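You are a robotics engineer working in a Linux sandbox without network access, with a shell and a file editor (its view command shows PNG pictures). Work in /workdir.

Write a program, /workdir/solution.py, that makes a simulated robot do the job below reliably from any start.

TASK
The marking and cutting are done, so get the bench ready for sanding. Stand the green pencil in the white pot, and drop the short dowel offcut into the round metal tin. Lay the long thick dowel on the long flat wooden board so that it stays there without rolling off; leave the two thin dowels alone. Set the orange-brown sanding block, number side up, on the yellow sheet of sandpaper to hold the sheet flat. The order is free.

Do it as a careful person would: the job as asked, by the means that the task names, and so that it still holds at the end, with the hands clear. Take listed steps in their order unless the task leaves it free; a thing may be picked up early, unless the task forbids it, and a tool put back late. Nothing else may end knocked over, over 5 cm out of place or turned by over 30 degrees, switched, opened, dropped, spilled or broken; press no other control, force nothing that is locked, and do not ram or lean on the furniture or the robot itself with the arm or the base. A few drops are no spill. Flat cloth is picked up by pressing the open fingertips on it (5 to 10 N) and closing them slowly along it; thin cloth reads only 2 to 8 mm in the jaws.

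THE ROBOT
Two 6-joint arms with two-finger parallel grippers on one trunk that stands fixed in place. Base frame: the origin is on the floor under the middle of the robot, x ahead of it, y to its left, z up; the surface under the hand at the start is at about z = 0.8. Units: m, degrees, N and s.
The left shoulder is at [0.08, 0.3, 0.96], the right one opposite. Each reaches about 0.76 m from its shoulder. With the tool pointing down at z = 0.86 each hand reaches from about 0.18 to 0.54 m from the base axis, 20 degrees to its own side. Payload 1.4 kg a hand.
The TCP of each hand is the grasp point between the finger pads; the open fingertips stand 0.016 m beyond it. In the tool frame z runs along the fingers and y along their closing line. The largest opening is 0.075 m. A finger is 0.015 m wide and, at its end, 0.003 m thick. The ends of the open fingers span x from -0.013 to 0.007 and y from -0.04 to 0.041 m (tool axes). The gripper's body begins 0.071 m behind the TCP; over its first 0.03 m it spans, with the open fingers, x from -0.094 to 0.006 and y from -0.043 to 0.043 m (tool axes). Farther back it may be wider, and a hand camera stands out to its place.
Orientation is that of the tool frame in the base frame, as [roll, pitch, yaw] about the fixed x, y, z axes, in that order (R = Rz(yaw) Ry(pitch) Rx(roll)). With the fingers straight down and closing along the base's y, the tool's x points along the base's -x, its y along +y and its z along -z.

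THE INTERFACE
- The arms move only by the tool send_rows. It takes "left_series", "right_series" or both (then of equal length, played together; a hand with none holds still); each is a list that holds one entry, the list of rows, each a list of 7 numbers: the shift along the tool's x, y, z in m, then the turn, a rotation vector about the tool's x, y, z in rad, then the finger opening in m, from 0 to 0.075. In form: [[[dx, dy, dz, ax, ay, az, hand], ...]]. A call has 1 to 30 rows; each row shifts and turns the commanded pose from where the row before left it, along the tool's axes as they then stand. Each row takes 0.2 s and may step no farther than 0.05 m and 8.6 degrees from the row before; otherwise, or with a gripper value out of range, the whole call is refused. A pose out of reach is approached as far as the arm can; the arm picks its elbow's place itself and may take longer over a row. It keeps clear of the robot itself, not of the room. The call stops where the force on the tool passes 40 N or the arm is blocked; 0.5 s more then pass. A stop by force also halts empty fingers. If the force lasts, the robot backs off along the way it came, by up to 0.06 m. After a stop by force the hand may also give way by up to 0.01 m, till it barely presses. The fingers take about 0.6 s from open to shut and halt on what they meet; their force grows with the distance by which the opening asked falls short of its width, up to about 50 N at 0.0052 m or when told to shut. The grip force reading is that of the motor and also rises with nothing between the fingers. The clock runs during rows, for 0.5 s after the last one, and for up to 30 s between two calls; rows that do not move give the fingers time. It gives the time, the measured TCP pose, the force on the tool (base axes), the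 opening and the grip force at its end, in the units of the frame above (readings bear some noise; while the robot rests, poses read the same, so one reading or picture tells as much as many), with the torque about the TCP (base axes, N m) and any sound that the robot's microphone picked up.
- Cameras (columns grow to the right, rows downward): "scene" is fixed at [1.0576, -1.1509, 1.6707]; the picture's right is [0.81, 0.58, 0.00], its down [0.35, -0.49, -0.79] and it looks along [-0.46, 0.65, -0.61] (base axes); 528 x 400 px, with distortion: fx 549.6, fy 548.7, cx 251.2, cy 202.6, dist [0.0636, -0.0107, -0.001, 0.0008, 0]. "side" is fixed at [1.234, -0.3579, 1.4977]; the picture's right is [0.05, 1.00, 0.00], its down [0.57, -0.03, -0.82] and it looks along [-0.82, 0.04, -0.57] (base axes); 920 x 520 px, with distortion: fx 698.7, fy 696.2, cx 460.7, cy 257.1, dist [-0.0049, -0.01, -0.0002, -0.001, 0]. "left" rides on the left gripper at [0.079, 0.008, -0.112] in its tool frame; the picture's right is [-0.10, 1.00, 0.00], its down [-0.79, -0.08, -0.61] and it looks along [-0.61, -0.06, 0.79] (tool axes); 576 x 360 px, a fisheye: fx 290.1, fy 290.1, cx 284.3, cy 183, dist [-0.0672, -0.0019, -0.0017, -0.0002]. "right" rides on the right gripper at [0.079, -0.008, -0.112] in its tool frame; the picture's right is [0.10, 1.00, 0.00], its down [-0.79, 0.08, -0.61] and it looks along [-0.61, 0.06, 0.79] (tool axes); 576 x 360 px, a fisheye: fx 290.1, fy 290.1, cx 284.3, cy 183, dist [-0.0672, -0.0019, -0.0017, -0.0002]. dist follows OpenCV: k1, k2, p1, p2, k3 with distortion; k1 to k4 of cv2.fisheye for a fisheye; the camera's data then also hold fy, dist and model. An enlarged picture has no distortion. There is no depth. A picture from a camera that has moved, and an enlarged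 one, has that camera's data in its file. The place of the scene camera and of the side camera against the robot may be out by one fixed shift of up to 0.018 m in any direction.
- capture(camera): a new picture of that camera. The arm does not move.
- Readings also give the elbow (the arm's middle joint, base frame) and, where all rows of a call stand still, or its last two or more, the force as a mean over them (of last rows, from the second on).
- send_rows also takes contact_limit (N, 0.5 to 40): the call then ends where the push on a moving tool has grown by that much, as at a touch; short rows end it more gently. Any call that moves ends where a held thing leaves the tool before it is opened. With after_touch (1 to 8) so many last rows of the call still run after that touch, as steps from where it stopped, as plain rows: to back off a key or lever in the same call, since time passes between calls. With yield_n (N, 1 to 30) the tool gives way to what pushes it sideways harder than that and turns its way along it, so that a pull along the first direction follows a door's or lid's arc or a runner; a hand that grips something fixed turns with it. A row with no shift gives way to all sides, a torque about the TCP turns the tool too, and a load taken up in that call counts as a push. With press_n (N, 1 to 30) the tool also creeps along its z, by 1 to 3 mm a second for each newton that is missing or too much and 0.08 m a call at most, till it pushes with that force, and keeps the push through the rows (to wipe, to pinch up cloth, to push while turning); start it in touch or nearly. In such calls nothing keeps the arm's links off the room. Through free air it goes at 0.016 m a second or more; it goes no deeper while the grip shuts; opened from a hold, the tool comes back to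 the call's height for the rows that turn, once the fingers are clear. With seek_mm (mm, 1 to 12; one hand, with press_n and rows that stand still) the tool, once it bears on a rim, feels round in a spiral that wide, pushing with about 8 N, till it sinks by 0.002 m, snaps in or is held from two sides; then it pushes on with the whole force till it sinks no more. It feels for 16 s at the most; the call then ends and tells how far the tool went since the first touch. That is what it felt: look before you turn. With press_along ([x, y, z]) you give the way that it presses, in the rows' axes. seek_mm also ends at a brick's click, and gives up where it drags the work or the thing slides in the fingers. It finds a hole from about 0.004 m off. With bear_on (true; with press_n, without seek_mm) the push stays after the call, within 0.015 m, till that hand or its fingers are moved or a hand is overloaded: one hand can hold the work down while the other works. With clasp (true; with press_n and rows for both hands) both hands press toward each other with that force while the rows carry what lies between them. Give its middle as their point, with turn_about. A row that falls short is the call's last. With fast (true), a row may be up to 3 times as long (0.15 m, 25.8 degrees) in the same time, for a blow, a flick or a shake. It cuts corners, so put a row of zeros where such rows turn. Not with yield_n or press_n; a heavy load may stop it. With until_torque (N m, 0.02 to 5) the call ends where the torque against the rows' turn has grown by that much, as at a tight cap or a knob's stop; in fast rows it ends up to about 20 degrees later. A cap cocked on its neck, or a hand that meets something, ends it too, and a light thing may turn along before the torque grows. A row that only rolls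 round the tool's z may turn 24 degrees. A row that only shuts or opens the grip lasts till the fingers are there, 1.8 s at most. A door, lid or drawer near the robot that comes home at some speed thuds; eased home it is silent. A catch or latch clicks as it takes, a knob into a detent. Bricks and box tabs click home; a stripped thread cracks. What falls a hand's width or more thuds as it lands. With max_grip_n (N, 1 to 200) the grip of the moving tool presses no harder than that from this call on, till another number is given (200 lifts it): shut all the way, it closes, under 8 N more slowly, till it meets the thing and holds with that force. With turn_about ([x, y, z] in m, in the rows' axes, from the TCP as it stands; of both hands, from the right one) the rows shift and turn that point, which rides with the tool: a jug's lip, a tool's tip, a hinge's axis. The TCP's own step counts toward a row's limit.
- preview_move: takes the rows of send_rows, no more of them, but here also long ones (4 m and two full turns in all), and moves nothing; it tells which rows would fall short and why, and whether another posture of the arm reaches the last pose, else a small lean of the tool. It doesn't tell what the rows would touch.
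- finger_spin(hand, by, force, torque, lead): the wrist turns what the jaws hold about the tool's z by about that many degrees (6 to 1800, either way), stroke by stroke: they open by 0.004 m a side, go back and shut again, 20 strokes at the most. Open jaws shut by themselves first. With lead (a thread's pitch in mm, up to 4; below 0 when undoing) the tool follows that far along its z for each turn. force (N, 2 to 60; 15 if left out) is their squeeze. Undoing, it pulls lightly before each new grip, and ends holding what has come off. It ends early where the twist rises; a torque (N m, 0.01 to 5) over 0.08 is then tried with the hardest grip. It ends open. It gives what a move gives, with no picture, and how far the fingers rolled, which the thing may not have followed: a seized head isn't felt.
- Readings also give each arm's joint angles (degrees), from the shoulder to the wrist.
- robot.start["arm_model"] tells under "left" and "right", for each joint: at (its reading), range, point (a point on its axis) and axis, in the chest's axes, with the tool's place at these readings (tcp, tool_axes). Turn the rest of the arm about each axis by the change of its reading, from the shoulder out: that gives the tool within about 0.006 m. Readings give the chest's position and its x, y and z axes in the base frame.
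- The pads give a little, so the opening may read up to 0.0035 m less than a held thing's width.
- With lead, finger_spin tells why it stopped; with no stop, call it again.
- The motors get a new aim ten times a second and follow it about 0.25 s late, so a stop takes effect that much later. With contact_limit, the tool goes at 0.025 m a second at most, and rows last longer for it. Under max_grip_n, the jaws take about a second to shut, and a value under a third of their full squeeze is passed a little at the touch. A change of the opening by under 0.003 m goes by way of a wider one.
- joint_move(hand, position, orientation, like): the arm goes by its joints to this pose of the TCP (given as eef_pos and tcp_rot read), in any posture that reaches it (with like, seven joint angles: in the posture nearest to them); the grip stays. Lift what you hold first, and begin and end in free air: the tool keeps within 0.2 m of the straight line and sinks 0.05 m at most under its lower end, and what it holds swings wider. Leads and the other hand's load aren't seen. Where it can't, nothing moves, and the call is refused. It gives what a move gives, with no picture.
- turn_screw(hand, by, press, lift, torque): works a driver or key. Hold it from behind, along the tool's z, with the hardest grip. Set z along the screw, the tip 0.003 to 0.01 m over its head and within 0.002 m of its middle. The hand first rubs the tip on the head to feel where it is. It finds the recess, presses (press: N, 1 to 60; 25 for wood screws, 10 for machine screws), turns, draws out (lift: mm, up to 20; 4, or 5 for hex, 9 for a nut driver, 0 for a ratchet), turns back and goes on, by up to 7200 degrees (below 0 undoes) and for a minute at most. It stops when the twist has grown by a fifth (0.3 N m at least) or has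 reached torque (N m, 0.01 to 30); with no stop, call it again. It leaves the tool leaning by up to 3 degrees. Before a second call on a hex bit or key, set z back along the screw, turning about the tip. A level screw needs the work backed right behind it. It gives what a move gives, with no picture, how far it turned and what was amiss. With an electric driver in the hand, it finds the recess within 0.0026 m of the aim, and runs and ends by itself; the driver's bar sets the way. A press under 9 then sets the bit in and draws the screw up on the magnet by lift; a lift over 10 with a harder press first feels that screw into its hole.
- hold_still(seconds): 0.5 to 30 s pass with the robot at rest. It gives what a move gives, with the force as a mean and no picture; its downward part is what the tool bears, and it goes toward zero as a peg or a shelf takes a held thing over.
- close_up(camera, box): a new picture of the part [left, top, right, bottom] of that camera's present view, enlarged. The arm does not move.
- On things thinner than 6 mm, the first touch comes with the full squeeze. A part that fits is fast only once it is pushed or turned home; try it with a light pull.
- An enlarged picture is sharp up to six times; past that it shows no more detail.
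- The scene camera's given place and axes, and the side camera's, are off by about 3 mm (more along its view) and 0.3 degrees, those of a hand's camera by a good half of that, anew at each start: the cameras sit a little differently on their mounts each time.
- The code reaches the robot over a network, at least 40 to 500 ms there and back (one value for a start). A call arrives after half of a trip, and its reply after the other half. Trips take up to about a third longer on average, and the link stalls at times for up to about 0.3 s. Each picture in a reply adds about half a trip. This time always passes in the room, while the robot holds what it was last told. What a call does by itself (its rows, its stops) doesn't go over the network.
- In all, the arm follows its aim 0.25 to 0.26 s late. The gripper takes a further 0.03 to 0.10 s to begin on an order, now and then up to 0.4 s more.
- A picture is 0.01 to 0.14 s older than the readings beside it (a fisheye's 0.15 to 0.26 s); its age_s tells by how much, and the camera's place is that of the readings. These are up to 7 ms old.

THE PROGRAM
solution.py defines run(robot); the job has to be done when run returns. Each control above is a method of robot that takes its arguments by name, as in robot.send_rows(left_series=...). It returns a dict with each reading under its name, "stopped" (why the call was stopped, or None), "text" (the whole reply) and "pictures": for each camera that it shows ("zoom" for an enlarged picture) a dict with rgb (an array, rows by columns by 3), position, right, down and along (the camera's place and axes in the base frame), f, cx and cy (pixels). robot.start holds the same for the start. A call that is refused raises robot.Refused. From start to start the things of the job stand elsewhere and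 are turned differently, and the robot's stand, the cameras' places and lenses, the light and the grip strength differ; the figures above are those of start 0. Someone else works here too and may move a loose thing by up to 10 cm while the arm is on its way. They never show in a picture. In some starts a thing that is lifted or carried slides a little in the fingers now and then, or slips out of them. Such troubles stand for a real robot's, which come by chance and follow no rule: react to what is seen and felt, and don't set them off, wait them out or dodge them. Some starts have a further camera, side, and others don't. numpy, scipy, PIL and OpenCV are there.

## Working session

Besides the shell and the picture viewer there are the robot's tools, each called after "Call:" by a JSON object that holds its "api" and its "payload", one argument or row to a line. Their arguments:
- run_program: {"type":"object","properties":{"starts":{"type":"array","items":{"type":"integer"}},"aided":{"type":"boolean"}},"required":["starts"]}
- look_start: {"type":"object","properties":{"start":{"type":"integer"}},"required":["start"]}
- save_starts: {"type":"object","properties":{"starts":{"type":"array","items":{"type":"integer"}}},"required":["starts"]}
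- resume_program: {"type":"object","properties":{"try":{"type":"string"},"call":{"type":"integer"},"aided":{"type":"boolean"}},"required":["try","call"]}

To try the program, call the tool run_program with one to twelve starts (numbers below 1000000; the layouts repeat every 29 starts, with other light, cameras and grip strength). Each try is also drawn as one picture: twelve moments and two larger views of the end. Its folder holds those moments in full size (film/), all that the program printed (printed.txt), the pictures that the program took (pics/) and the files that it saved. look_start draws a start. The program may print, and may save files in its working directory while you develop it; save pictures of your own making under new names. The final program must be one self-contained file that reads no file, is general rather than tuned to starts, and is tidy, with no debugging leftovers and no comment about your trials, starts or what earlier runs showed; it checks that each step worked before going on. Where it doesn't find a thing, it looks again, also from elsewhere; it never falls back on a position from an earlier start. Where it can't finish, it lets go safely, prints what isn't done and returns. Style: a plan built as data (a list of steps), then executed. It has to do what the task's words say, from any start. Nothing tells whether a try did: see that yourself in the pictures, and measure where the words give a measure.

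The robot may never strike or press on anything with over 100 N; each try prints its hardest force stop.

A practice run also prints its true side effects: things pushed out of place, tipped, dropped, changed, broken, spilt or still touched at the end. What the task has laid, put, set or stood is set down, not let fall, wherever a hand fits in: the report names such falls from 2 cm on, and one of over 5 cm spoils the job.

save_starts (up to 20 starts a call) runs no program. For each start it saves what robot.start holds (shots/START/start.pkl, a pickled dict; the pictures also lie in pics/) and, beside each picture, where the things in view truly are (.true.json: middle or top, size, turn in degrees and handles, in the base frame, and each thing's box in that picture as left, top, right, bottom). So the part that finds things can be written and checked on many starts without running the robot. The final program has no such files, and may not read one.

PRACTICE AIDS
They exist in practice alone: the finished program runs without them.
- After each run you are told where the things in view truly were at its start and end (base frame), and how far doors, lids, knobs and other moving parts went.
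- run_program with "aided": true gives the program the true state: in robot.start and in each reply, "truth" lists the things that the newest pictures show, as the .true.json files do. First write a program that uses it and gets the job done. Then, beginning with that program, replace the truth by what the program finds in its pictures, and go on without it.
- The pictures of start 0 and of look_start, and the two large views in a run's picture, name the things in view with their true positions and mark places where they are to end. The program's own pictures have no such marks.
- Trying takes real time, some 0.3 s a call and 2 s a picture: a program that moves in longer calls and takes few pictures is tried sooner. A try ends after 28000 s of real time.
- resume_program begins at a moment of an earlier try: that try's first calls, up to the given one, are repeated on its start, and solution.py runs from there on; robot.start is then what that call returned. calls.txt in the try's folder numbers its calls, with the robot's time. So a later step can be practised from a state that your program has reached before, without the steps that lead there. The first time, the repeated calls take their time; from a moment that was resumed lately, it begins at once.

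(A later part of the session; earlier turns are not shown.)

Call:
{"api": "run_program", "payload": {
  "starts": [208,212,209,205,214,206],
  "aided": true
}}

```text
start 208: the program ran to its end; ended at 396 s after 183 calls; force stops 0; side effects: none; picture: runs/018_start208/film.png
truly, at the start (base frame, m): pencil middle [0.54, -0.43, 0.804], turned -101.0 degrees; pen pot middle [0.579, -0.671, 0.85], turned 146.0 degrees; dowel end middle [0.675, -0.527, 0.815], turned 1.0 degrees; scrap tin middle [0.65, -0.366, 0.835], turned -120.0 degrees; thick four-spot dowel middle [0.45, -0.38, 0.816], turned 90.0 degrees; backer board top top [0.331, -0.382, 0.838], turned 93.0 degrees; coarse sanding block middle [0.546, 0.065, 0.816], turned -72.0 degrees; sandpaper sheet middle [0.57, -0.16, 0.8], its own corners [[0.649, -0.204, 0.8], [0.629, -0.091, 0.8], [0.491, -0.115, 0.8], [0.511, -0.229, 0.8]], 100% lying open; tape measure middle [0.34, 0.27, 0.833], turned 110.0 degrees; sander switch middle [0.451, 0.457, 0.887], slid to 0.0 (shut 0.0, open 0.016); palm sander middle [0.415, 0.474, 0.867], turned 164.0 degrees; battery pack middle [0.339, 0.518, 0.885], turned 162.0 degrees; backer board middle [0.331, -0.382, 0.819], turned 93.0 degrees; fine sanding block middle [0.7, 0.28, 0.816], turned 82.0 degrees; cordless drill middle [0.399, -0.908, 0.936], turned -62.0 degrees; battery pack middle [0.398, -0.906, 0.823], turned -62.0 degrees
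truly, at the end (base frame, m): pencil middle [0.596, -0.672, 0.882], turned 176.0 degrees; pen pot middle [0.579, -0.671, 0.85], turned 146.0 degrees; dowel end middle [0.626, -0.358, 0.819], turned -132.0 degrees; scrap tin middle [0.65, -0.366, 0.835], turned -120.0 degrees; thick four-spot dowel middle [0.331, -0.381, 0.854], turned 93.0 degrees; backer board top top [0.331, -0.382, 0.838], turned 93.0 degrees; coarse sanding block middle [0.559, -0.162, 0.816], turned -30.0 degrees; sandpaper sheet middle [0.571, -0.161, 0.8], its own corners [[0.65, -0.205, 0.8], [0.629, -0.092, 0.8], [0.492, -0.117, 0.8], [0.512, -0.23, 0.8]], 100% lying open; tape measure middle [0.34, 0.27, 0.833], turned 110.0 degrees; backer board middle [0.331, -0.382, 0.819], turned 93.0 degrees; sander switch middle [0.451, 0.457, 0.887], slid to 0.0 (shut 0.0, open 0.016); battery pack middle [0.339, 0.518, 0.885], turned 162.0 degrees; palm sander middle [0.415, 0.474, 0.867], turned 164.0 degrees
truly, parts that move: sander switch slides from 0 (shut) to 16 (open) mm: 0 at the start, 0 to 0 on the way, 0 at the end; drill direction switch slides from -6 (shut) to 6 (open) mm: 6 at the start, 6 to 6 on the way, 6 at the end; drill speed switch slides from 0 (shut) to 14 (open) mm: 0 at the start, 0 to 0 on the way, 0 at the end; spare bar clamp release lever turns from 0 (shut) to 22 (open) degrees: -0 at the start, -0 to -0 on the way, -0 at the end
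#59 JUMP right pot 80 
#60 JUMP scene pot 81 
#105 JUMP left pencil 106 
#106 JUMP scene pencil 113 
#113 JUMP left pencil 126 
#114 JUMP scene pencil 144 
#129 JUMP right pencil 20 
132 backed off pencil
#153 JUMP scene pencil 24 right
#182 JUMP scene block 79 
The bench is ready for sanding.

start 212: the program ran to its end; ended at 292 s after 173 calls; force stops 0; side effects: none; picture: runs/018_start212/film.png
truly, at the start (base frame, m): pencil middle [0.457, -0.264, 0.804], turned 76.0 degrees; pen pot middle [0.528, -0.622, 0.85], turned 133.0 degrees; dowel end middle [0.636, -0.506, 0.815], turned -145.0 degrees; scrap tin middle [0.586, -0.388, 0.835], turned -111.0 degrees; thick four-spot dowel middle [0.4, -0.33, 0.816], turned 90.0 degrees; backer board top top [0.281, -0.332, 0.838], turned 93.0 degrees; coarse sanding block middle [0.532, 0.08, 0.816], turned 26.0 degrees; sandpaper sheet middle [0.52, -0.11, 0.8], its own corners [[0.599, -0.154, 0.8], [0.579, -0.041, 0.8], [0.441, -0.065, 0.8], [0.461, -0.179, 0.8]], 100% lying open; tape measure middle [0.29, 0.32, 0.833], turned 110.0 degrees; backer board middle [0.281, -0.332, 0.819], turned 93.0 degrees; sander switch middle [0.401, 0.507, 0.887], slid to 0.0 (shut 0.0, open 0.016); palm sander middle [0.365, 0.524, 0.867], turned 164.0 degrees; fine sanding block middle [0.65, 0.33, 0.816], turned 82.0 degrees; thin dowel middle [0.697, -0.24, 0.808], turned 90.0 degrees; thin dowel middle [0.736, -0.27, 0.808], turned 90.0 degrees
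truly, at the end (base frame, m): pencil middle [0.518, -0.606, 0.883], turned 120.0 degrees; pen pot middle [0.528, -0.622, 0.85], turned 133.0 degrees; dowel end middle [0.582, -0.377, 0.819], turned 164.0 degrees; scrap tin middle [0.586, -0.388, 0.835], turned -111.0 degrees; thick four-spot dowel middle [0.28, -0.332, 0.854], turned 94.0 degrees; backer board top top [0.281, -0.332, 0.838], turned 93.0 degrees; coarse sanding block middle [0.519, -0.11, 0.816], turned 10.0 degrees; sandpaper sheet middle [0.519, -0.11, 0.8], its own corners [[0.598, -0.155, 0.8], [0.578, -0.042, 0.8], [0.44, -0.066, 0.801], [0.46, -0.179, 0.8]], 100% lying open; tape measure middle [0.29, 0.32, 0.833], turned 110.0 degrees; backer board middle [0.281, -0.332, 0.819], turned 93.0 degrees; palm sander middle [0.365, 0.524, 0.867], turned 164.0 degrees; fine sanding block middle [0.65, 0.33, 0.816], turned 82.0 degrees
truly, parts that move: sander switch slides from 0 (shut) to 16 (open) mm: 0 at the start, 0 to 0 on the way, 0 at the end; drill direction switch slides from -6 (shut) to 6 (open) mm: 6 at the start, 6 to 6 on the way, 6 at the end; drill speed switch slides from 0 (shut) to 14 (open) mm: 0 at the start, 0 to 0 on the way, 0 at the end; spare bar clamp release lever turns from 0 (shut) to 22 (open) degrees: -0 at the start, -0 to -0 on the way, -0 at the end; spare bar clamp trigger turns from 0 (shut) to 24 (open) degrees: -0 at the start, -0 to -0 on the way, -0 at the end; spare bar clamp sliding jaw slides from 0 (shut) to 155 (open) mm: 35 at the start, 35 to 35 on the way, 35 at the end; drill trigger slides from 0 (shut) to 10 (open) mm: -0 at the start, -0 to -0 on the way, -0 at the end; drill chuck turns from 0 (shut) to 360 (open) degrees: 0 at the start, 0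 to 0 on the way, 0 at the end
#35 JUMP right pencil 19 
The bench is ready for sanding.

start 209: the program ran to its end; ended at 370 s after 216 calls; force stops 0; side effects: none; picture: runs/018_start209/film.png
truly, at the start (base frame, m): pencil middle [0.57, -0.41, 0.804], turned 90.0 degrees; pen pot middle [0.638, -0.644, 0.85], turned 31.0 degrees; dowel end middle [0.643, -0.517, 0.815], turned 57.0 degrees; scrap tin middle [0.657, -0.343, 0.835], turned 28.0 degrees; thick four-spot dowel middle [0.495, -0.283, 0.816], turned 92.0 degrees; backer board top top [0.381, -0.382, 0.838], turned 93.0 degrees; coarse sanding block middle [0.694, 0.007, 0.816], turned 89.0 degrees; sandpaper sheet middle [0.62, -0.16, 0.8], its own corners [[0.699, -0.204, 0.8], [0.679, -0.091, 0.8], [0.541, -0.115, 0.8], [0.561, -0.229, 0.8]], 100% lying open; tape measure middle [0.39, 0.27, 0.833], turned 110.0 degrees; sander switch middle [0.501, 0.457, 0.887], slid to 0.0 (shut 0.0, open 0.016); palm sander middle [0.465, 0.474, 0.867], turned 164.0 degrees; battery pack middle [0.389, 0.518, 0.885], turned 162.0 degrees; backer board middle [0.381, -0.382, 0.819], turned 93.0 degrees; fine sanding block middle [0.75, 0.28, 0.816], turned 82.0 degrees; cordless drill middle [0.449, -0.908, 0.936], turned -62.0 degrees; battery pack middle [0.448, -0.906, 0.823], turned -62.0 degrees
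truly, at the end (base frame, m): pencil middle [0.649, -0.658, 0.882], turned 137.0 degrees; pen pot middle [0.638, -0.644, 0.85], turned 32.0 degrees; dowel end middle [0.662, -0.345, 0.819], turned 51.0 degrees; scrap tin middle [0.657, -0.343, 0.835], turned 28.0 degrees; thick four-spot dowel middle [0.382, -0.382, 0.854], turned 93.0 degrees; backer board top top [0.381, -0.382, 0.838], turned 93.0 degrees; coarse sanding block middle [0.636, -0.155, 0.816], turned 11.0 degrees; sandpaper sheet middle [0.619, -0.161, 0.8], its own corners [[0.697, -0.206, 0.8], [0.678, -0.092, 0.8], [0.54, -0.115, 0.801], [0.559, -0.229, 0.8]], 100% lying open; tape measure middle [0.39, 0.27, 0.833], turned 110.0 degrees; backer board middle [0.381, -0.382, 0.819], turned 93.0 degrees; battery pack middle [0.389, 0.518, 0.885], turned 162.0 degrees; sander switch middle [0.501, 0.457, 0.887], slid to 0.0 (shut 0.0, open 0.016); palm sander middle [0.465, 0.474, 0.867], turned 164.0 degrees
truly, parts that move: sander switch slides from 0 (shut) to 16 (open) mm: 0 at the start, 0 to 0 on the way, 0 at the end; drill direction switch slides from -6 (shut) to 6 (open) mm: 6 at the start, 6 to 6 on the way, 6 at the end; drill speed switch slides from 0 (shut) to 14 (open) mm: 0 at the start, 0 to 0 on the way, 0 at the end; spare bar clamp release lever turns from 0 (shut) to 22 (open) degrees: -0 at the start, -0 to -0 on the way, -0 at the end; drill trigger slides from 0 (shut) to 10 (open) mm: -0 at the start, -0 to -0 on the way, -0 at the end
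#23 JUMP scene pencil 18 
97 slide ['block']
The bench is ready for sanding.

start 205: the program ran to its end; ended at 403 s after 190 calls; force stops 0; side effects: none; picture: runs/018_start205/film.png
truly, at the start (base frame, m): pencil middle [0.53, -0.292, 0.804], turned -91.0 degrees; pen pot middle [0.607, -0.566, 0.85], turned -43.0 degrees; dowel end middle [0.622, -0.398, 0.815], turned 8.0 degrees; scrap tin middle [0.652, -0.274, 0.835], turned 149.0 degrees; thick four-spot dowel middle [0.45, -0.28, 0.816], turned 90.0 degrees; backer board top top [0.331, -0.282, 0.838], turned 93.0 degrees; coarse sanding block middle [0.645, 0.124, 0.816], turned -69.0 degrees; sandpaper sheet middle [0.57, -0.06, 0.8], its own corners [[0.649, -0.104, 0.8], [0.629, 0.009, 0.8], [0.491, -0.015, 0.8], [0.511, -0.129, 0.8]], 100% lying open; tape measure middle [0.34, 0.37, 0.833], turned 110.0 degrees; sander switch middle [0.451, 0.557, 0.887], slid to 0.0 (shut 0.0, open 0.016); cordless drill middle [0.399, -0.808, 0.936], turned -62.0 degrees; battery pack middle [0.398, -0.806, 0.823], turned -62.0 degrees; drill direction switch middle [0.401, -0.8, 0.962], slid to 0.006 (shut -0.006, open 0.006); palm sander middle [0.415, 0.574, 0.867], turned 164.0 degrees; drill trigger middle [0.406, -0.822, 0.95], slid to -0.0 (shut 0.0, open 0.01); fine sanding block middle [0.7, 0.38, 0.816], turned 82.0 degrees
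truly, at the end (base frame, m): pencil middle [0.588, -0.564, 0.884], turned 157.0 degrees; pen pot middle [0.607, -0.566, 0.85], turned -43.0 degrees; dowel end middle [0.671, -0.267, 0.82], turned -51.0 degrees; scrap tin middle [0.652, -0.274, 0.835], turned 149.0 degrees; thick four-spot dowel middle [0.331, -0.282, 0.854], turned 93.0 degrees; backer board top top [0.331, -0.282, 0.838], turned 93.0 degrees; coarse sanding block middle [0.571, -0.059, 0.816], turned 10.0 degrees; sandpaper sheet middle [0.57, -0.06, 0.8], its own corners [[0.649, -0.105, 0.8], [0.629, 0.008, 0.8], [0.491, -0.016, 0.801], [0.511, -0.129, 0.8]], 100% lying open; tape measure middle [0.34, 0.37, 0.833], turned 110.0 degrees; backer board middle [0.331, -0.282, 0.819], turned 93.0 degrees; palm sander middle [0.415, 0.574, 0.867], turned 164.0 degrees
truly, parts that move: sander switch slides from 0 (shut) to 16 (open) mm: 0 at the start, 0 to 0 on the way, 0 at the end; drill direction switch slides from -6 (shut) to 6 (open) mm: 6 at the start, 6 to 6 on the way, 6 at the end; drill trigger slides from 0 (shut) to 10 (open) mm: -0 at the start, -0 to -0 on the way, -0 at the end; drill speed switch slides from 0 (shut) to 14 (open) mm: 0 at the start, 0 to 0 on the way, 0 at the end; spare bar clamp release lever turns from 0 (shut) to 22 (open) degrees: -0 at the start, -0 to -0 on the way, -0 at the end; drill chuck turns from 0 (shut) to 360 (open) degrees: 0 at the start, 0 to 0 on the way, 0 at the end; spare bar clamp trigger turns from 0 (shut) to 24 (open) degrees: -0 at the start, -0 to -0 on the way, -0 at the end
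The bench is ready for sanding.

start 214: the program ran to its end; ended at 306 s after 173 calls; force stops 0; side effects: none; picture: runs/018_start214/film.png
truly, at the start (base frame, m): pencil middle [0.592, -0.512, 0.804], turned 3.0 degrees; pen pot middle [0.637, -0.647, 0.85], turned 115.0 degrees; dowel end middle [0.543, -0.434, 0.815], turned -131.0 degrees; scrap tin middle [0.648, -0.328, 0.835], turned 84.0 degrees; thick four-spot dowel middle [0.433, -0.406, 0.816], turned 91.0 degrees; backer board top top [0.331, -0.382, 0.838], turned 93.0 degrees; coarse sanding block middle [0.578, 0.034, 0.816], turned 52.0 degrees; sandpaper sheet middle [0.57, -0.16, 0.8], its own corners [[0.649, -0.204, 0.8], [0.629, -0.091, 0.8], [0.491, -0.115, 0.8], [0.511, -0.229, 0.8]], 100% lying open; tape measure middle [0.34, 0.27, 0.833], turned 110.0 degrees; sander switch middle [0.451, 0.457, 0.887], slid to 0.0 (shut 0.0, open 0.016); palm sander middle [0.415, 0.474, 0.867], turned 164.0 degrees; battery pack middle [0.339, 0.518, 0.885], turned 162.0 degrees; backer board middle [0.331, -0.382, 0.819], turned 93.0 degrees; fine sanding block middle [0.7, 0.28, 0.816], turned 82.0 degrees; cordless drill middle [0.399, -0.908, 0.936], turned -62.0 degrees; battery pack middle [0.398, -0.906, 0.823], turned -62.0 degrees
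truly, at the end (base frame, m): pencil middle [0.62, -0.651, 0.882], turned 9.0 degrees; pen pot middle [0.637, -0.647, 0.85], turned 115.0 degrees; dowel end middle [0.663, -0.321, 0.819], turned 165.0 degrees; scrap tin middle [0.648, -0.328, 0.835], turned 84.0 degrees; thick four-spot dowel middle [0.333, -0.378, 0.854], turned 93.0 degrees; backer board top top [0.331, -0.382, 0.838], turned 93.0 degrees; coarse sanding block middle [0.57, -0.158, 0.816], turned 11.0 degrees; sandpaper sheet middle [0.57, -0.16, 0.8], its own corners [[0.649, -0.205, 0.8], [0.629, -0.091, 0.8], [0.491, -0.116, 0.801], [0.511, -0.229, 0.8]], 100% lying open; tape measure middle [0.34, 0.27, 0.833], turned 110.0 degrees; backer board middle [0.331, -0.382, 0.819], turned 93.0 degrees; sander switch middle [0.451, 0.457, 0.887], slid to 0.0 (shut 0.0, open 0.016); battery pack middle [0.339, 0.518, 0.885], turned 162.0 degrees; palm sander middle [0.415, 0.474, 0.867], turned 164.0 degrees
truly, parts that move: sander switch slides from 0 (shut) to 16 (open) mm: 0 at the start, 0 to 0 on the way, 0 at the end; drill direction switch slides from -6 (shut) to 6 (open) mm: 6 at the start, 6 to 6 on the way, 6 at the end; drill speed switch slides from 0 (shut) to 14 (open) mm: 0 at the start, 0 to 0 on the way, 0 at the end; drill trigger slides from 0 (shut) to 10 (open) mm: -0 at the start, -0 to -0 on the way, -0 at the end; spare bar clamp release lever turns from 0 (shut) to 22 (open) degrees: -0 at the start, -0 to -0 on the way, -0 at the end
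#26 JUMP scene pencil 13 
The bench is ready for sanding.

start 206: the program ran to its end; ended at 307 s after 178 calls; force stops 0; side effects: none; picture: runs/018_start206/film.png
truly, at the start (base frame, m): pencil middle [0.452, -0.45, 0.804], turned -78.0 degrees; pen pot middle [0.48, -0.685, 0.85], turned -99.0 degrees; dowel end middle [0.59, -0.559, 0.815], turned -86.0 degrees; scrap tin middle [0.547, -0.447, 0.835], turned 172.0 degrees; thick four-spot dowel middle [0.4, -0.43, 0.816], turned 90.0 degrees; backer board top top [0.281, -0.432, 0.838], turned 93.0 degrees; coarse sanding block middle [0.531, -0.033, 0.816], turned 36.0 degrees; sandpaper sheet middle [0.52, -0.21, 0.8], its own corners [[0.599, -0.254, 0.8], [0.579, -0.141, 0.8], [0.441, -0.165, 0.8], [0.461, -0.279, 0.8]], 100% lying open; sander switch middle [0.401, 0.407, 0.887], slid to 0.0 (shut 0.0, open 0.016); tape measure middle [0.29, 0.22, 0.833], turned 110.0 degrees; palm sander middle [0.365, 0.424, 0.867], turned 164.0 degrees; battery pack middle [0.289, 0.468, 0.885], turned 162.0 degrees; backer board middle [0.281, -0.432, 0.819], turned 93.0 degrees; fine sanding block middle [0.65, 0.23, 0.816], turned 82.0 degrees; cordless drill middle [0.349, -0.958, 0.936], turned -62.0 degrees; battery pack middle [0.348, -0.956, 0.823], turned -62.0 degrees
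truly, at the end (base frame, m): pencil middle [0.468, -0.671, 0.883], turned 132.0 degrees; pen pot middle [0.48, -0.685, 0.85], turned -98.0 degrees; dowel end middle [0.536, -0.444, 0.819], turned -106.0 degrees; scrap tin middle [0.547, -0.447, 0.835], turned 172.0 degrees; thick four-spot dowel middle [0.28, -0.431, 0.854], turned 93.0 degrees; backer board top top [0.281, -0.432, 0.838], turned 93.0 degrees; coarse sanding block middle [0.521, -0.21, 0.816], turned 10.0 degrees; sandpaper sheet middle [0.52, -0.21, 0.8], its own corners [[0.599, -0.255, 0.8], [0.579, -0.141, 0.8], [0.441, -0.166, 0.801], [0.461, -0.279, 0.8]], 100% lying open; sander switch middle [0.401, 0.407, 0.887], slid to 0.0 (shut 0.0, open 0.016); battery pack middle [0.289, 0.468, 0.885], turned 162.0 degrees; tape measure middle [0.29, 0.22, 0.833], turned 110.0 degrees; palm sander middle [0.365, 0.424, 0.867], turned 164.0 degrees; backer board middle [0.281, -0.432, 0.819], turned 93.0 degrees; fine sanding block middle [0.65, 0.23, 0.816], turned 82.0 degrees
truly, parts that move: sander switch slides from 0 (shut) to 16 (open) mm: 0 at the start, 0 to 0 on the way, 0 at the end; drill direction switch slides from -6 (shut) to 6 (open) mm: 6 at the start, 6 to 6 on the way, 6 at the end; drill speed switch slides from 0 (shut) to 14 (open) mm: 0 at the start, 0 to 0 on the way, 0 at the end; drill trigger slides from 0 (shut) to 10 (open) mm: -0 at the start, -0 to -0 on the way, -0 at the end
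The bench is ready for sanding.
```

```bash
cd /workdir; ls; ls parts dev; wc -l parts/*; ls -d try* runs* 2>/dev/null | head
```

```text
dev
parts
parts_v1
parts_v2
parts_v3
pics
runs
shots
solution.py
start0
viz
dev:
V.pkl
build.sh
cam0.py
col0.pkl
col0.py
core0.py
debug.py
err0.pkl
err0.py
err1.py
err2.py
err3.py
exhead.py
exp_release.py
fr0.py
fr1.py
fr2.py
kin.py
kin0.py
lib.py
mc1.txt
mc2.txt
mont.py
pnp.pkl
pnp.py
reach.py
sh.sh
t_a.py
t_b.py
t_c.py
t_cl.py
t_clasp.py
t_d.py
t_e.py
t_f.py
t_find.py
t_g.py
t_h.py
t_log.py
t_mc.py
t_mc2.py
t_plan.py
t_push.py
t_skew.py
t_survey.py
tab.py
tr.py
vv.py

parts:
10_geometry.py
20_robot.py
30_vision.py
40_world.py
50_planning.py
60_rig.py
70_job.py
  135 parts/10_geometry.py
   86 parts/20_robot.py
  273 parts/30_vision.py
  326 parts/40_world.py
  313 parts/50_planning.py
  157 parts/60_rig.py
  362 parts/70_job.py
 1652 total
runs
```

```bash
cd /workdir; cat parts/10_geometry.py parts/20_robot.py
```

```text
import copy
import itertools
from collections import namedtuple

import cv2
import numpy as np
from scipy.spatial import ConvexHull
from scipy.spatial.transform import Rotation

BENCH_Z = 0.8
UP = np.array([0.0, 0.0, 1.0])


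# ---------------------------------------------------------------- geometry

def unit(v):
    return v / (np.linalg.norm(v, axis=-1, keepdims=True) + 1e-12)


def turn(rotvec):
    return Rotation.from_rotvec(rotvec).as_matrix()


def rotvec(matrix):
    return Rotation.from_matrix(matrix).as_rotvec()


def heading(v):
    return np.degrees(np.arctan2(v[1], v[0]))


def toward(degrees):
    return np.array([np.cos(np.radians(degrees)), np.sin(np.radians(degrees)), 0.0])


class Pose:
    """A rigid placement, or a batch of them: position p and rotation R."""

    def __init__(self, p=(0, 0, 0), R=None):
        self.p = np.array(p, float)
        self.R = np.eye(3) if R is None else np.array(R, float)

    def __matmul__(self, other):
        return Pose((self.R @ other.p[..., None])[..., 0] + self.p, self.R @ other.R)

    def __getitem__(self, index):
        return Pose(self.p[index], self.R[index])

    def inverse(self):
        back = self.R.swapaxes(-1, -2)
        return Pose(-(back @ self.p[..., None])[..., 0], back)

    def out(self, points):
        return points @ self.R.swapaxes(-1, -2) + (self.p if self.p.ndim == 1 else self.p[:, None])

    def into(self, points):
        return (points - self.p) @ self.R

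    def shifted(self, shift):
        return Pose(self.p + shift, self.R)

    def nudged(self, delta):
        """Shifted by delta[:3] and turned about its own origin by delta[3:], in the outer axes."""
        return Pose(self.p + delta[..., :3], turn(delta[..., 3:]) @ self.R)

    def minus(self, other):
        """The nudge that takes the other pose to this one."""
        return np.r_[self.p - other.p, rotvec(self.R @ other.R.T)]


def flat_pose(x, y, z, yaw=0.0):
    return Pose((x, y, z), turn(UP * np.radians(yaw)))


class Solid:
    """A convex body: its face planes, and short pieces of its edges for outlines."""

    def __init__(self, corners, spacing=0.006):
        corners = np.array(corners, float)
        hull = ConvexHull(corners)
        self.corners = corners[hull.vertices]
        self.middle = self.corners.mean(0)
        self.radius = np.linalg.norm(self.corners - self.middle, axis=1).max()
        self.planes = np.unique(hull.equations.round(6), axis=0)
        normals, pieces = hull.equations[:, :3], []
        for face, (triangle, neighbours) in enumerate(zip(hull.simplices, hull.neighbors)):
            for k, other in enumerate(neighbours):
                if other > face and normals[face] @ normals[other] < 0.9999:
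                    a, b = corners[np.delete(triangle, k)]
                    n = int(np.ceil(np.linalg.norm(b - a) / spacing))
                    pieces += [(a + (b - a) * (i + 0.5) / n, (b - a) / n, normals[face], normals[other])
                               for i in range(n)]
        self.middles, self.spans, self.left, self.right = np.moveaxis(np.array(pieces), 1, 0)

    def gap(self, points):
        """A lower bound of each point's distance to the body, negative inside."""
        return (points @ self.planes[:, :3].T + self.planes[:, 3]).max(-1)

    def crossing(self, eye, points, margin):
        """Where the lines from the eye (0) through the points (1) enter the body; inf if they miss."""
        rays, entry = points - eye, np.full(len(points), np.inf)
        miss = np.linalg.norm(np.cross(unit(rays), self.middle - eye), axis=1)
        near = miss < self.radius + 2 * margin
        height = self.planes[:, :3] @ eye + self.planes[:, 3] - margin
        slope = self.planes[:, :3] @ rays[near].T
        at = -height[:, None] / np.where(abs(slope) < 1e-9, 1e-9, slope)
        enter = np.where(slope < 0, at, -np.inf).max(0)
        leave = np.where(slope >= 0, at, np.inf).min(0)
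        entry[near] = np.where((enter < leave) & (leave > 0), enter, np.inf)
        return entry


def box(low, high):
    return np.array(list(itertools.product(*zip(low, high))), float)


def slab(length, width, height, chamfer=0.0):
    half = np.array([length, width, height]) / 2
    return np.vstack([box(-h, h) for h in half - chamfer * (1 - np.eye(3))])


def lathe(profile, axis, sides=24):
    """Corners of a round body from (place along the axis, radius) pairs."""
    a = np.linspace(0, 2 * np.pi, sides, endpoint=False)
    rings = [np.c_[np.full(sides, s), r * np.cos(a), r * np.sin(a)] for s, r in profile]
    return np.roll(np.vstack(rings), axis, axis=1)


def rod(length, radius, sides=24):
    return lathe([(-length / 2, radius), (length / 2, radius)], 0, sides)


def can(height, radius, sides=24):
    return lathe([(-height / 2, radius), (height / 2, radius)], 2, sides)


# ---------------------------------------------------------------- the robot's build

HANDS = ("right", "left")
SHOULDER = {"left": np.array([0.06, 0.3, 0.96]), "right": np.array([0.06, -0.3, 0.96])}
# An arm's zero posture has the upper arm upright and the forearm and tool level; places are from the shoulder.
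JOINT_POINTS = np.array([[0, 0, 0], [0.02, 0, 0], [0.02, 0, 0.264], [0.265, 0, 0.324],
                         [0.339, 0, 0.324], [0.339, 0, 0.324]])
JOINT_AXES = np.eye(3)[[2, 1, 1, 1, 2, 0]]
JOINT_LOW = np.radians([-100, -60, -68, -88, -80, -118])
JOINT_HIGH = np.radians([100, 110, 85, 88, 80, 118])
TOOL_AT_ZERO = Pose((0.5053, 0, 0.28), [[0, 0, 1], [0, 1, 0], [-1, 0, 0]])
OPEN = 0.075
TIP = 0.016
CAMERA_PLACE = np.array([0.079, 0, -0.112])


def other_hand(hand):
    return HANDS[hand == HANDS[0]]


def link_poses(joints):
    """How each of the six links has moved from the zero posture."""
    moved, out = Pose(), []
    for k, (point, axis) in enumerate(zip(JOINT_POINTS, JOINT_AXES)):
        R = turn(joints[..., k, None] * axis)
        moved = moved @ Pose(point - R @ point, R)
        out.append(moved)
    return out


def joints_for(tool):
    """Joint angles for tool poses given from the shoulder; out of reach, the elbow comes out straight."""
    wrist = tool.p - tool.R @ (TOOL_AT_ZERO.R.T @ (TOOL_AT_ZERO.p - JOINT_POINTS[5]))
    swing = np.arctan2(wrist[..., 1], wrist[..., 0])
    R = turn(-swing[..., None] * UP) @ tool.R
    pitch = np.arctan2(-R[..., 2, 2], R[..., 0, 2])
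    R = turn(-pitch[..., None] * JOINT_AXES[1]) @ R
    link = JOINT_POINTS[4, 0] - JOINT_POINTS[3, 0]
    ahead = np.hypot(wrist[..., 0], wrist[..., 1]) - JOINT_POINTS[1, 0] - link * np.cos(pitch)
    above = wrist[..., 2] + link * np.sin(pitch)
    forearm = JOINT_POINTS[3] - JOINT_POINTS[2]
    a, b = JOINT_POINTS[2, 2], np.linalg.norm(forearm)
    bend = np.arccos(np.clip((ahead ** 2 + above ** 2 - a * a - b * b) / (2 * a * b), -1, 1))
    lean = np.arctan2(ahead, above) - np.arctan2(b * np.sin(bend), a + b * np.cos(bend))
    elbow = bend - np.arctan2(forearm[0], forearm[2])
    return np.stack([swing, lean, elbow, pitch - lean - elbow, np.arcsin(np.clip(R[..., 1, 2], -1, 1)),
                     np.arctan2(R[..., 2, 1], -R[..., 2, 0])], -1)


def joint_room(joints):
    """Degrees left to the nearest joint limit."""
    return np.degrees(np.minimum(joints - JOINT_LOW, JOINT_HIGH - joints).min(-1))


def tool_axes(yaw, tilt):
    """Fingers down, then leaning by tilt toward the heading yaw, with a level closing line."""
    angles = np.stack(np.broadcast_arrays(yaw, -np.asarray(tilt, float)), -1)
    return Rotation.from_euler("ZY", angles, degrees=True).as_matrix() @ np.diag([-1.0, 1.0, -1.0])


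def bar(a, b, radius):
    a, b = np.array(a, float), np.array(b, float)
    along = Rotation.align_vectors([b - a], [[1, 0, 0]])[0].as_matrix()
    return Pose((a + b) / 2, along).out(rod(np.linalg.norm(b - a), radius, 8))


def finger_part(sections, side):
    """Corners from (z, back edge, thickness) sections; the inner face is at y = 0."""
    return [(x, side * y, z) for z, back, thick in sections for x in (back, 0.007) for y in (0, thick)]


FINGER_SECTIONS = ([(TIP, -0.008, 0.003), (0.008, -0.013, 0.005), (-0.05, -0.045, 0.021)],
                   [(-0.05, -0.045, 0.021), (-0.066, -0.094, 0.023), (-0.08, -0.094, 0.023)])
FINGERS = [(side, Solid(finger_part(sections, side), 0.007)) for side in (-1, 1) for sections in FINGER_SECTIONS]
PALM = [Solid(box((-0.094, -0.044, -0.101), (0.006, 0.044, -0.071)), 0.015),
        Solid(bar((-0.044, 0, -0.1), (-0.044, 0, -0.2), 0.032), 0.02)]
CAMERA_PARTS = [Solid(Pose((0.086, 0, -0.121), turn([0, -0.66, 0])).out(slab(0.024, 0.042, 0.024)), 0.012),
                Solid(bar((-0.02, 0, -0.13), (0.08, 0, -0.122), 0.013), 0.015)]
ARM_LINKS = [(0, Solid(bar((0, 0, -0.07), (0, 0, 0.04), 0.05), 0.04)),
             (1, Solid(bar((0.02, 0, -0.03), (0.02, 0, 0.3), 0.05), 0.04)),
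             (2, Solid(bar((0.0, 0, 0.3), (0.29, 0, 0.324), 0.05), 0.04)),
             (3, Solid(box((0.235, -0.036, 0.29), (0.372, 0.036, 0.422)), 0.03))]
TRUNK = [Solid(box((-0.12, -0.43, 0.8), (0.15, 0.43, 0.895)), 1.0),
         Solid(bar((0, 0, 0.89), (0, 0, 1.8), 0.035), 1.0)]
```

```bash
cd /workdir; cat parts/30_vision.py
```

```text
# ---------------------------------------------------------------- the things and how they look

class Kind:
    """A thing's body, the part of it that shows a clear outline, and its colour class."""

    def __init__(self, corners, tone, yaws=(0.0,), shown=None, spacing=0.006, opening=OPEN, topples=False):
        self.body = Solid(corners, spacing)
        self.shown = self.body if shown is None else Solid(shown, spacing)
        self.tone, self.turns = tone, turn(np.outer(np.radians(yaws), UP))
        if topples:
            self.turns = np.vstack([self.turns, turn(np.outer(np.radians(ANY_YAW[::4]), UP)) @ turn([0, np.pi / 2, 0])])
        self.size = np.ptp(self.body.corners, axis=0)
        self.rest = BENCH_Z + self.size[2] / 2
        middle, half = self.shown.corners.mean(0), np.ptp(self.shown.corners, axis=0) / 2
        self.core = middle + np.random.default_rng(0).uniform(-0.6, 0.6, (12, 3)) * half
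        self.inset = min(0.006, half[1])
        self.long = self.size[0] > 0.5
        self.width, self.opening = self.size[1], opening
        self.dots = np.vstack([self.body.corners, self.body.middles[::1 + len(self.body.middles) // 150]])


ANY_YAW = np.arange(0, 180, 5)
LENGTHWISE = np.arange(60, 120, 1.0)
KINDS = {
    "board": Kind(slab(0.66, 0.089, 0.038, 0.002), "pale", LENGTHWISE, spacing=0.012),
    "dowel": Kind(rod(0.762, 0.016), "pale", LENGTHWISE, spacing=0.012, opening=0.048),
    "thin dowel": Kind(rod(0.914, 0.008, 12), "pale", LENGTHWISE, spacing=0.02),
    "other thin dowel": Kind(rod(0.914, 0.008, 12), "pale", LENGTHWISE, spacing=0.02),
    "pot": Kind(can(0.1, 0.039), "white"),
    "tin": Kind(can(0.07, 0.05), "metal", shown=can(0.002, 0.05, 32) + UP * 0.034),
    "block": Kind(slab(0.12, 0.064, 0.032, 0.003), "cork", ANY_YAW),
    "sheet": Kind(slab(0.14, 0.115, 0.0005), "yellow", ANY_YAW),
    "pencil": Kind(rod(0.172, 0.004, 12), "green", ANY_YAW, shown=rod(0.133, 0.0038, 12), opening=0.024),
    "grey block": Kind(slab(0.12, 0.064, 0.032, 0.003), "white", ANY_YAW),
    "offcut": Kind(can(0.03, 0.0155), "pale", opening=0.045, topples=True),
}
BYSTANDERS = ("thin dowel", "other thin dowel", "grey block")
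# Weights on (log R, log G, log B) under which a thing of each colour class stands out from the bench by about 1.
EDGE_WEIGHTS = {"pale": [(0, 0.5, 1.0)],
                "white": [(0, 0.5, 1.0), (-2, 0, 2)],
                "metal": [(-2.5, 0, 2.5), (0, 0.7, 0.7)],
                "cork": [(4, 0, -2.5), (2.5, -3, 0), (4, 0, -4), (0, -1.5, 2.5)],
                "yellow": [(1, 2, -2.4)],
                "green": [(-2, 2, 0)]}
HAND_SIGHT = 0.6  # a hand's camera shows farther things too coarsely


def apart(name, first, second):
    """How far the outline of a thing lies apart between two poses."""
    corners = KINDS[name].body.corners
    return np.linalg.norm(first.out(corners)[:, None] - second.out(corners), axis=-1).min(1).max()


def ramp(value, low, high):
    return np.clip((value - low) / (high - low), 0, 1)


def tones_of(shade):
    """How much each pixel belongs to each colour class, from its log colour relative to the bench."""
    light, green, blue = shade[..., 1], shade[..., 1] - shade[..., 0], shade[..., 2] - shade[..., 1]
    neutral = ramp(green + blue, 0.18, 0.32)
    yellow = ramp(-blue, 0.17, 0.25) * ramp(light, 0.0, 0.2) * ramp(-green, -0.25, -0.15)
    return {"pale": ramp(light + blue, 0.22, 0.45),
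            "white": neutral * ramp(light, -0.3, 0.1),
            "metal": neutral * ramp(-light, -0.7, -0.2),
            "yellow": yellow,
            "cork": ramp(0.4 * np.maximum(light, 0) - green - blue, 0.11, 0.2) * (1 - yellow),
            "green": ramp(green - 0.85 * np.maximum(blue, 0), 0.1, 0.25)}


def sample(image, pixels):
    """Interpolated values of an image at pixel places of any shape."""
    flat = pixels.reshape(-1, 2).astype(np.float32)
    count = len(flat)
    flat = np.vstack([flat, np.zeros((1000 - count % 1000, 2), np.float32)])
    values = cv2.remap(image, flat.reshape(-1, 1000, 2), None, cv2.INTER_LINEAR, borderMode=cv2.BORDER_REPLICATE)
    return values.reshape(len(flat), -1)[:count].reshape(pixels.shape[:-1] + image.shape[2:])


class View:
    """One picture, with its lens and the pose (x right, y down, z along) that it was taken from."""

    def __init__(self, camera, picture):
        self.camera = camera
        self.rgb = np.asarray(picture["rgb"])
        self.focal = np.array([picture["f"], picture.get("fy", picture["f"])])
        self.centre = np.array([picture["cx"], picture["cy"]])
        self.dist = np.array(picture.get("dist", np.zeros(5)), float)
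        self.fisheye = picture.get("model") == "fisheye"
        axes = np.array([picture["right"], picture["down"], picture["along"]]).T
        self.told = self.pose = Pose(picture["position"], Rotation.from_matrix(axes).as_matrix())
        self.shade = np.log(cv2.GaussianBlur(self.rgb.astype(np.float32), (0, 0), 0.6) + 8)
        self.tones, self.robot_parts, self.masks = {}, [], {}
        self.seen, self.doubted = set(), set()  # things that it shows in their places, and that it speaks against

    def project(self, points):
        """Pixel places of points, and whether each is inside the picture."""
        local = self.pose.into(points)
        across, depth, d = local[..., :2], local[..., 2:], self.dist
        if self.fisheye:
            radius = np.linalg.norm(across, axis=-1, keepdims=True) + 1e-9
            angle = np.arctan2(radius, depth)
            seen, s = (angle < 1.07) & (np.hypot(radius, depth) < HAND_SIGHT), np.minimum(angle, 1.4) ** 2
            plane = across / radius * angle * (1 + s * (d[0] + s * (d[1] + s * (d[2] + s * d[3]))))
        else:
            plane = across / np.maximum(depth, 0.01)
            s = (plane ** 2).sum(-1, keepdims=True)
            seen = (depth > 0.01) & (s < 1.5)
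            plane = plane * (1 + s * (d[0] + s * (d[1] + s * d[4])) + 2 * plane @ d[[3, 2], None]) + s * d[[3, 2]]
        pixels = plane * self.focal + self.centre
        inside = (pixels > 2) & (pixels < np.array(self.rgb.shape[1::-1]) - 3)
        return pixels, seen[..., 0] & inside.all(-1)

    def pixel_slopes(self, points):
        """d pixel / d point, as (n, 2, 3)."""
        pixels = self.project(points + 1e-5 * np.eye(4, 3)[:, None])[0]
        return np.moveaxis(pixels[:3] - pixels[3], 0, -1) / 1e-5

    def hidden(self, points, placed, margin=0.002, depth=1.0):
        """Whether the line of sight to each point meets one of the placed solids before that relative depth."""
        hidden = np.zeros(len(points), bool)
        for solid, pose in placed:
            hidden |= solid.crossing(pose.into(self.pose.p), pose.into(points), margin) < depth
        return hidden

    def covered(self, key, placed):
        """A mask of the pixels in which the placed solids appear; it is kept under the key."""
        if key not in self.masks:
            height, width = self.rgb.shape[:2]
            step = max(3, width // 200)
            grid = np.stack(np.meshgrid(np.arange(0, width, step), np.arange(0, height, step)), -1) + (step - 1) / 2
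            lens = np.array([[self.focal[0], 0, self.centre[0]], [0, self.focal[1], self.centre[1]], [0, 0, 1]])
            undistort = cv2.fisheye.undistortPoints if self.fisheye else cv2.undistortPoints
            plane = undistort(grid.reshape(-1, 1, 2), lens, self.dist)[:, 0]
            rays = self.pose.out(unit(np.c_[plane, np.ones(len(plane))]))
            mask = self.hidden(rays, placed, 0.002, 3.0).reshape(grid.shape[:2])
            self.masks[key] = mask.repeat(step, 0).repeat(step, 1)[:height, :width]
        return self.masks[key]

    def bench_shade(self):
        """The bench's own log colour: the middle value of the brown pixels on the work area."""
        grid = np.stack(np.meshgrid(np.arange(0.35, 0.8, 0.01), np.arange(-0.7, 0.3, 0.01), BENCH_Z), -1)
        pixels, seen = self.project(grid.reshape(-1, 3))
        shades = sample(self.shade, pixels[seen])
        return np.median(shades[shades[:, 0] - shades[:, 2] > 0.25], axis=0)


def silhouette(solid, pose, eye, skip_near_end=False):
    """The edge pieces on a solid's outline: their middles, their spans and the outward directions."""
    to_eye = pose.into(eye) - solid.middles
    left_seen = (solid.left * to_eye).sum(1) > 0
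    on_outline = left_seen != ((solid.right * to_eye).sum(1) > 0)
    if skip_near_end:  # end grain is as dark as the bench
        on_outline &= abs(np.where(left_seen, solid.left[:, 0], solid.right[:, 0])) < 0.5
    outward = unit(np.cross(solid.spans[on_outline], to_eye[on_outline]))
    outward *= np.sign((outward * (solid.left + solid.right)[on_outline]).sum(1))[:, None]
    return pose.out(solid.middles[on_outline]), solid.spans[on_outline] @ pose.R.T, outward @ pose.R.T


class Outline:
    """The pieces of a thing's outline that a view should show, in pixels."""

    def __init__(self, view, kind, pose, in_front=(), alike=()):
        points, spans, outward = silhouette(kind.shown, pose, view.pose.p, kind.long)
        pixels, seen = view.project(points)
        seen[seen] = ~(view.hidden(points[seen], in_front) | view.hidden(points[seen], alike, depth=np.inf))
        lengths = np.linalg.norm(spans, axis=1)
        self.share = lengths[seen].sum() / max(lengths.sum(), 1e-9)
        self.view, self.tone = view, kind.tone
        self.points, self.pixels = points[seen], pixels[seen]
        self.slopes = view.pixel_slopes(self.points)
        along = np.einsum("nij,nj->ni", self.slopes, spans[seen])
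        self.normals = unit(along[:, ::-1] * [1, -1])
        self.normals *= np.sign(np.einsum("ni,nij,nj->n", self.normals, self.slopes, outward[seen]))[:, None]
        # Offsets are counted in pixels, or in steps of 0.6 mm where the picture is finer than the shapes are known.
        self.grain = np.maximum(1, 0.0006 * np.linalg.norm(self.slopes[:, 0], axis=1))[:, None]
        self.weights = np.minimum(np.linalg.norm(along, axis=1) / 10 / self.grain[:, 0], 1)

    def motion(self, origin):
        """d pixel / d nudge of the pieces about an origin, as (n, 2, 6)."""
        return np.concatenate([self.slopes, np.cross((self.points - origin)[:, None], self.slopes)], -1)

    def edges(self, reach):
        """For each piece, the offset of the likeliest edge near it, and how clear that edge is."""
        steps = np.arange(-reach - 1.5, reach + 1.6, 0.5)
        probes = self.pixels[:, None] + steps[:, None] * (self.normals * self.grain)[:, None]
        profile = sample(self.view.shade, probes)
        drop = ((profile[:, :-4] - profile[:, 4:]) @ np.array(EDGE_WEIGHTS[self.tone]).T).max(-1)
        before, here, after, steps = drop[:, :-2], drop[:, 1:-1], drop[:, 2:], steps[3:-3]
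        strength = np.where((here >= before) & (here >= after), here, 0)
        pick = np.arange(len(drop)), (np.minimum(strength, 0.6) * np.exp(-(steps / reach) ** 2)).argmax(1)
        bend = np.minimum(before - 2 * here + after, -1e-6)[pick]
        offsets = steps[pick[1]] + np.clip(0.25 * (before - after)[pick] / bend, -0.5, 0.5)
        return offsets, ramp(strength[pick], 0.1, 0.25)

    def support(self):
        """The part of the outline that has an edge right under it; a thing's foot, often in shade, counts less."""
        offsets, clear = self.edges(3)
        weights = self.weights * (0.4 + 0.6 * ramp(self.points[:, 2] - BENCH_Z, 0.005, 0.028))
        return (weights * clear * ramp(-abs(offsets), -2.0, -1.2)).sum() / (weights.sum() + 1e-9)


def match_scores(view, kind, tone_map, pose, shifts, count=200):
    """How well the thing's colour fills its outline and ends there, for shifted copies of a pose; NaN is hidden."""
    points, spans, outward = silhouette(kind.shown, pose, view.pose.p, kind.long)
    lengths = np.linalg.norm(spans, axis=1)
    pick = np.searchsorted(np.cumsum(lengths), (np.arange(count) + 0.5) / count * lengths.sum())
    probes = np.vstack([points[pick] - kind.inset * outward[pick], points[pick] + 0.007 * outward[pick],
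                        pose.out(kind.core)])
    pixels, seen = view.project(probes + shifts[:, None])
    inside, outside, core = np.split(np.where(seen, sample(tone_map, pixels), np.nan), [count, 2 * count], axis=1)
    filled = (np.nansum(core, 1) + 0.5) / (np.isfinite(core).sum(1) + 1)
    return np.nansum(1.3 * inside - 0.3 - np.nan_to_num(outside, nan=0.4), 1) / count * np.sqrt(filled)


def search(view, kind, tone_map, low, high, height):
    """The best-matching level poses with their middles in a region, as (score, pose), best first."""
    step = max(0.006, kind.size[0] / 70)
    xs, ys = (np.arange(a, b, step) for a, b in zip(low, high))
    places = np.stack(np.meshgrid(xs, ys, height), -1).reshape(-1, 3)
    pixels, seen = view.project(places + kind.core.mean(0))
    spread = max(1, int(0.02 * view.focal[0] / np.linalg.norm(places.mean(0) - view.pose.p)))
    likely = cv2.dilate(np.nan_to_num(tone_map), np.ones((spread, spread)))
    places = places[seen & (sample(likely, pixels) > 0.6)]
    if not len(places):
        return []
    middle = places.mean(0)
    scores = np.array([match_scores(view, kind, tone_map, Pose(middle, R), places - middle, 32) for R in kind.turns])
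    scores -= 0.08 * (kind.turns[:, 2, 2, None] < 0.5)
    turns, scores, found = kind.turns[scores.argmax(0)], scores.max(0), []
    for _ in range(4):
        k = scores.argmax()
        if scores[k] < 0.1:
            break
        found.append(polish(view, kind, tone_map, Pose(places[k], turns[k])))
        scores[np.linalg.norm(places - places[k], axis=1) < 0.03] = 0
    return sorted(found, key=lambda entry: -entry[0])


def polish(view, kind, tone_map, pose):
    """The best match close to a pose, as (score, pose)."""
    yaw_step, along = np.radians(1 if kind.long else 5), flat_pose(0, 0, 0, heading(pose.R[:, 0])).R
    for step in (0.004, 0.002, 0.001):
        grid = np.stack(np.meshgrid(np.arange(-3, 4) * max(1, kind.size[0] / 0.2), np.arange(-3, 4), 0), -1)
        shifts = step * grid.reshape(-1, 3) @ along.T
        turned = [pose.nudged(np.r_[0, 0, 0, UP * k * yaw_step * step / 0.008]) for k in (0, -1, 1)]
        scores = np.array([match_scores(view, kind, tone_map, option, shifts) for option in turned])
        k, j = np.unravel_index((scores - 0.02 * np.linalg.norm(shifts, axis=1)).argmax(), scores.shape)
        pose = turned[k].shifted(shifts[j])
    return scores[k, j], pose


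def vacated(view, kind, tone_map, old, new):
    """Whether the picture shows bare the places that a thing would have left by moving from one pose to another."""
    points = old.out(kind.core)
    points = points[~view.hidden(points, [(kind.body, new)], depth=np.inf)]
    pixels, seen = view.project(points)
    tones = sample(tone_map, pixels[seen])
    tones = tones[np.isfinite(tones)]
    return len(points) < 3 or (len(tones) >= 2 and (tones > 0.5).mean() < 0.25)


def slide_search(view, kind, tone_map, pose, tool):
    """The best match among the poses that a held thing can slide or swivel to between the pads."""
    shifts = np.stack(np.meshgrid(np.arange(-0.03, 0.031, 0.003), 0, np.arange(-0.006, 0.013, 0.003)), -1)
    shifts = shifts.reshape(-1, 3) @ tool.R.T
    angles = np.linspace(-1, 1, 31) * min(0.6, 0.1 / kind.size[0])
    swivelled = [tool @ Pose(R=turn([0, angle, 0])) @ tool.inverse() @ pose for angle in angles]
    scores = np.array([match_scores(view, kind, tone_map, option, shifts, 60) for option in swivelled])
    scores -= 3 * np.linalg.norm(shifts, axis=1) + 0.2 * abs(angles)[:, None]
    k, j = np.unravel_index(scores.argmax(), scores.shape)
    return swivelled[k].shifted(shifts[j])
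```

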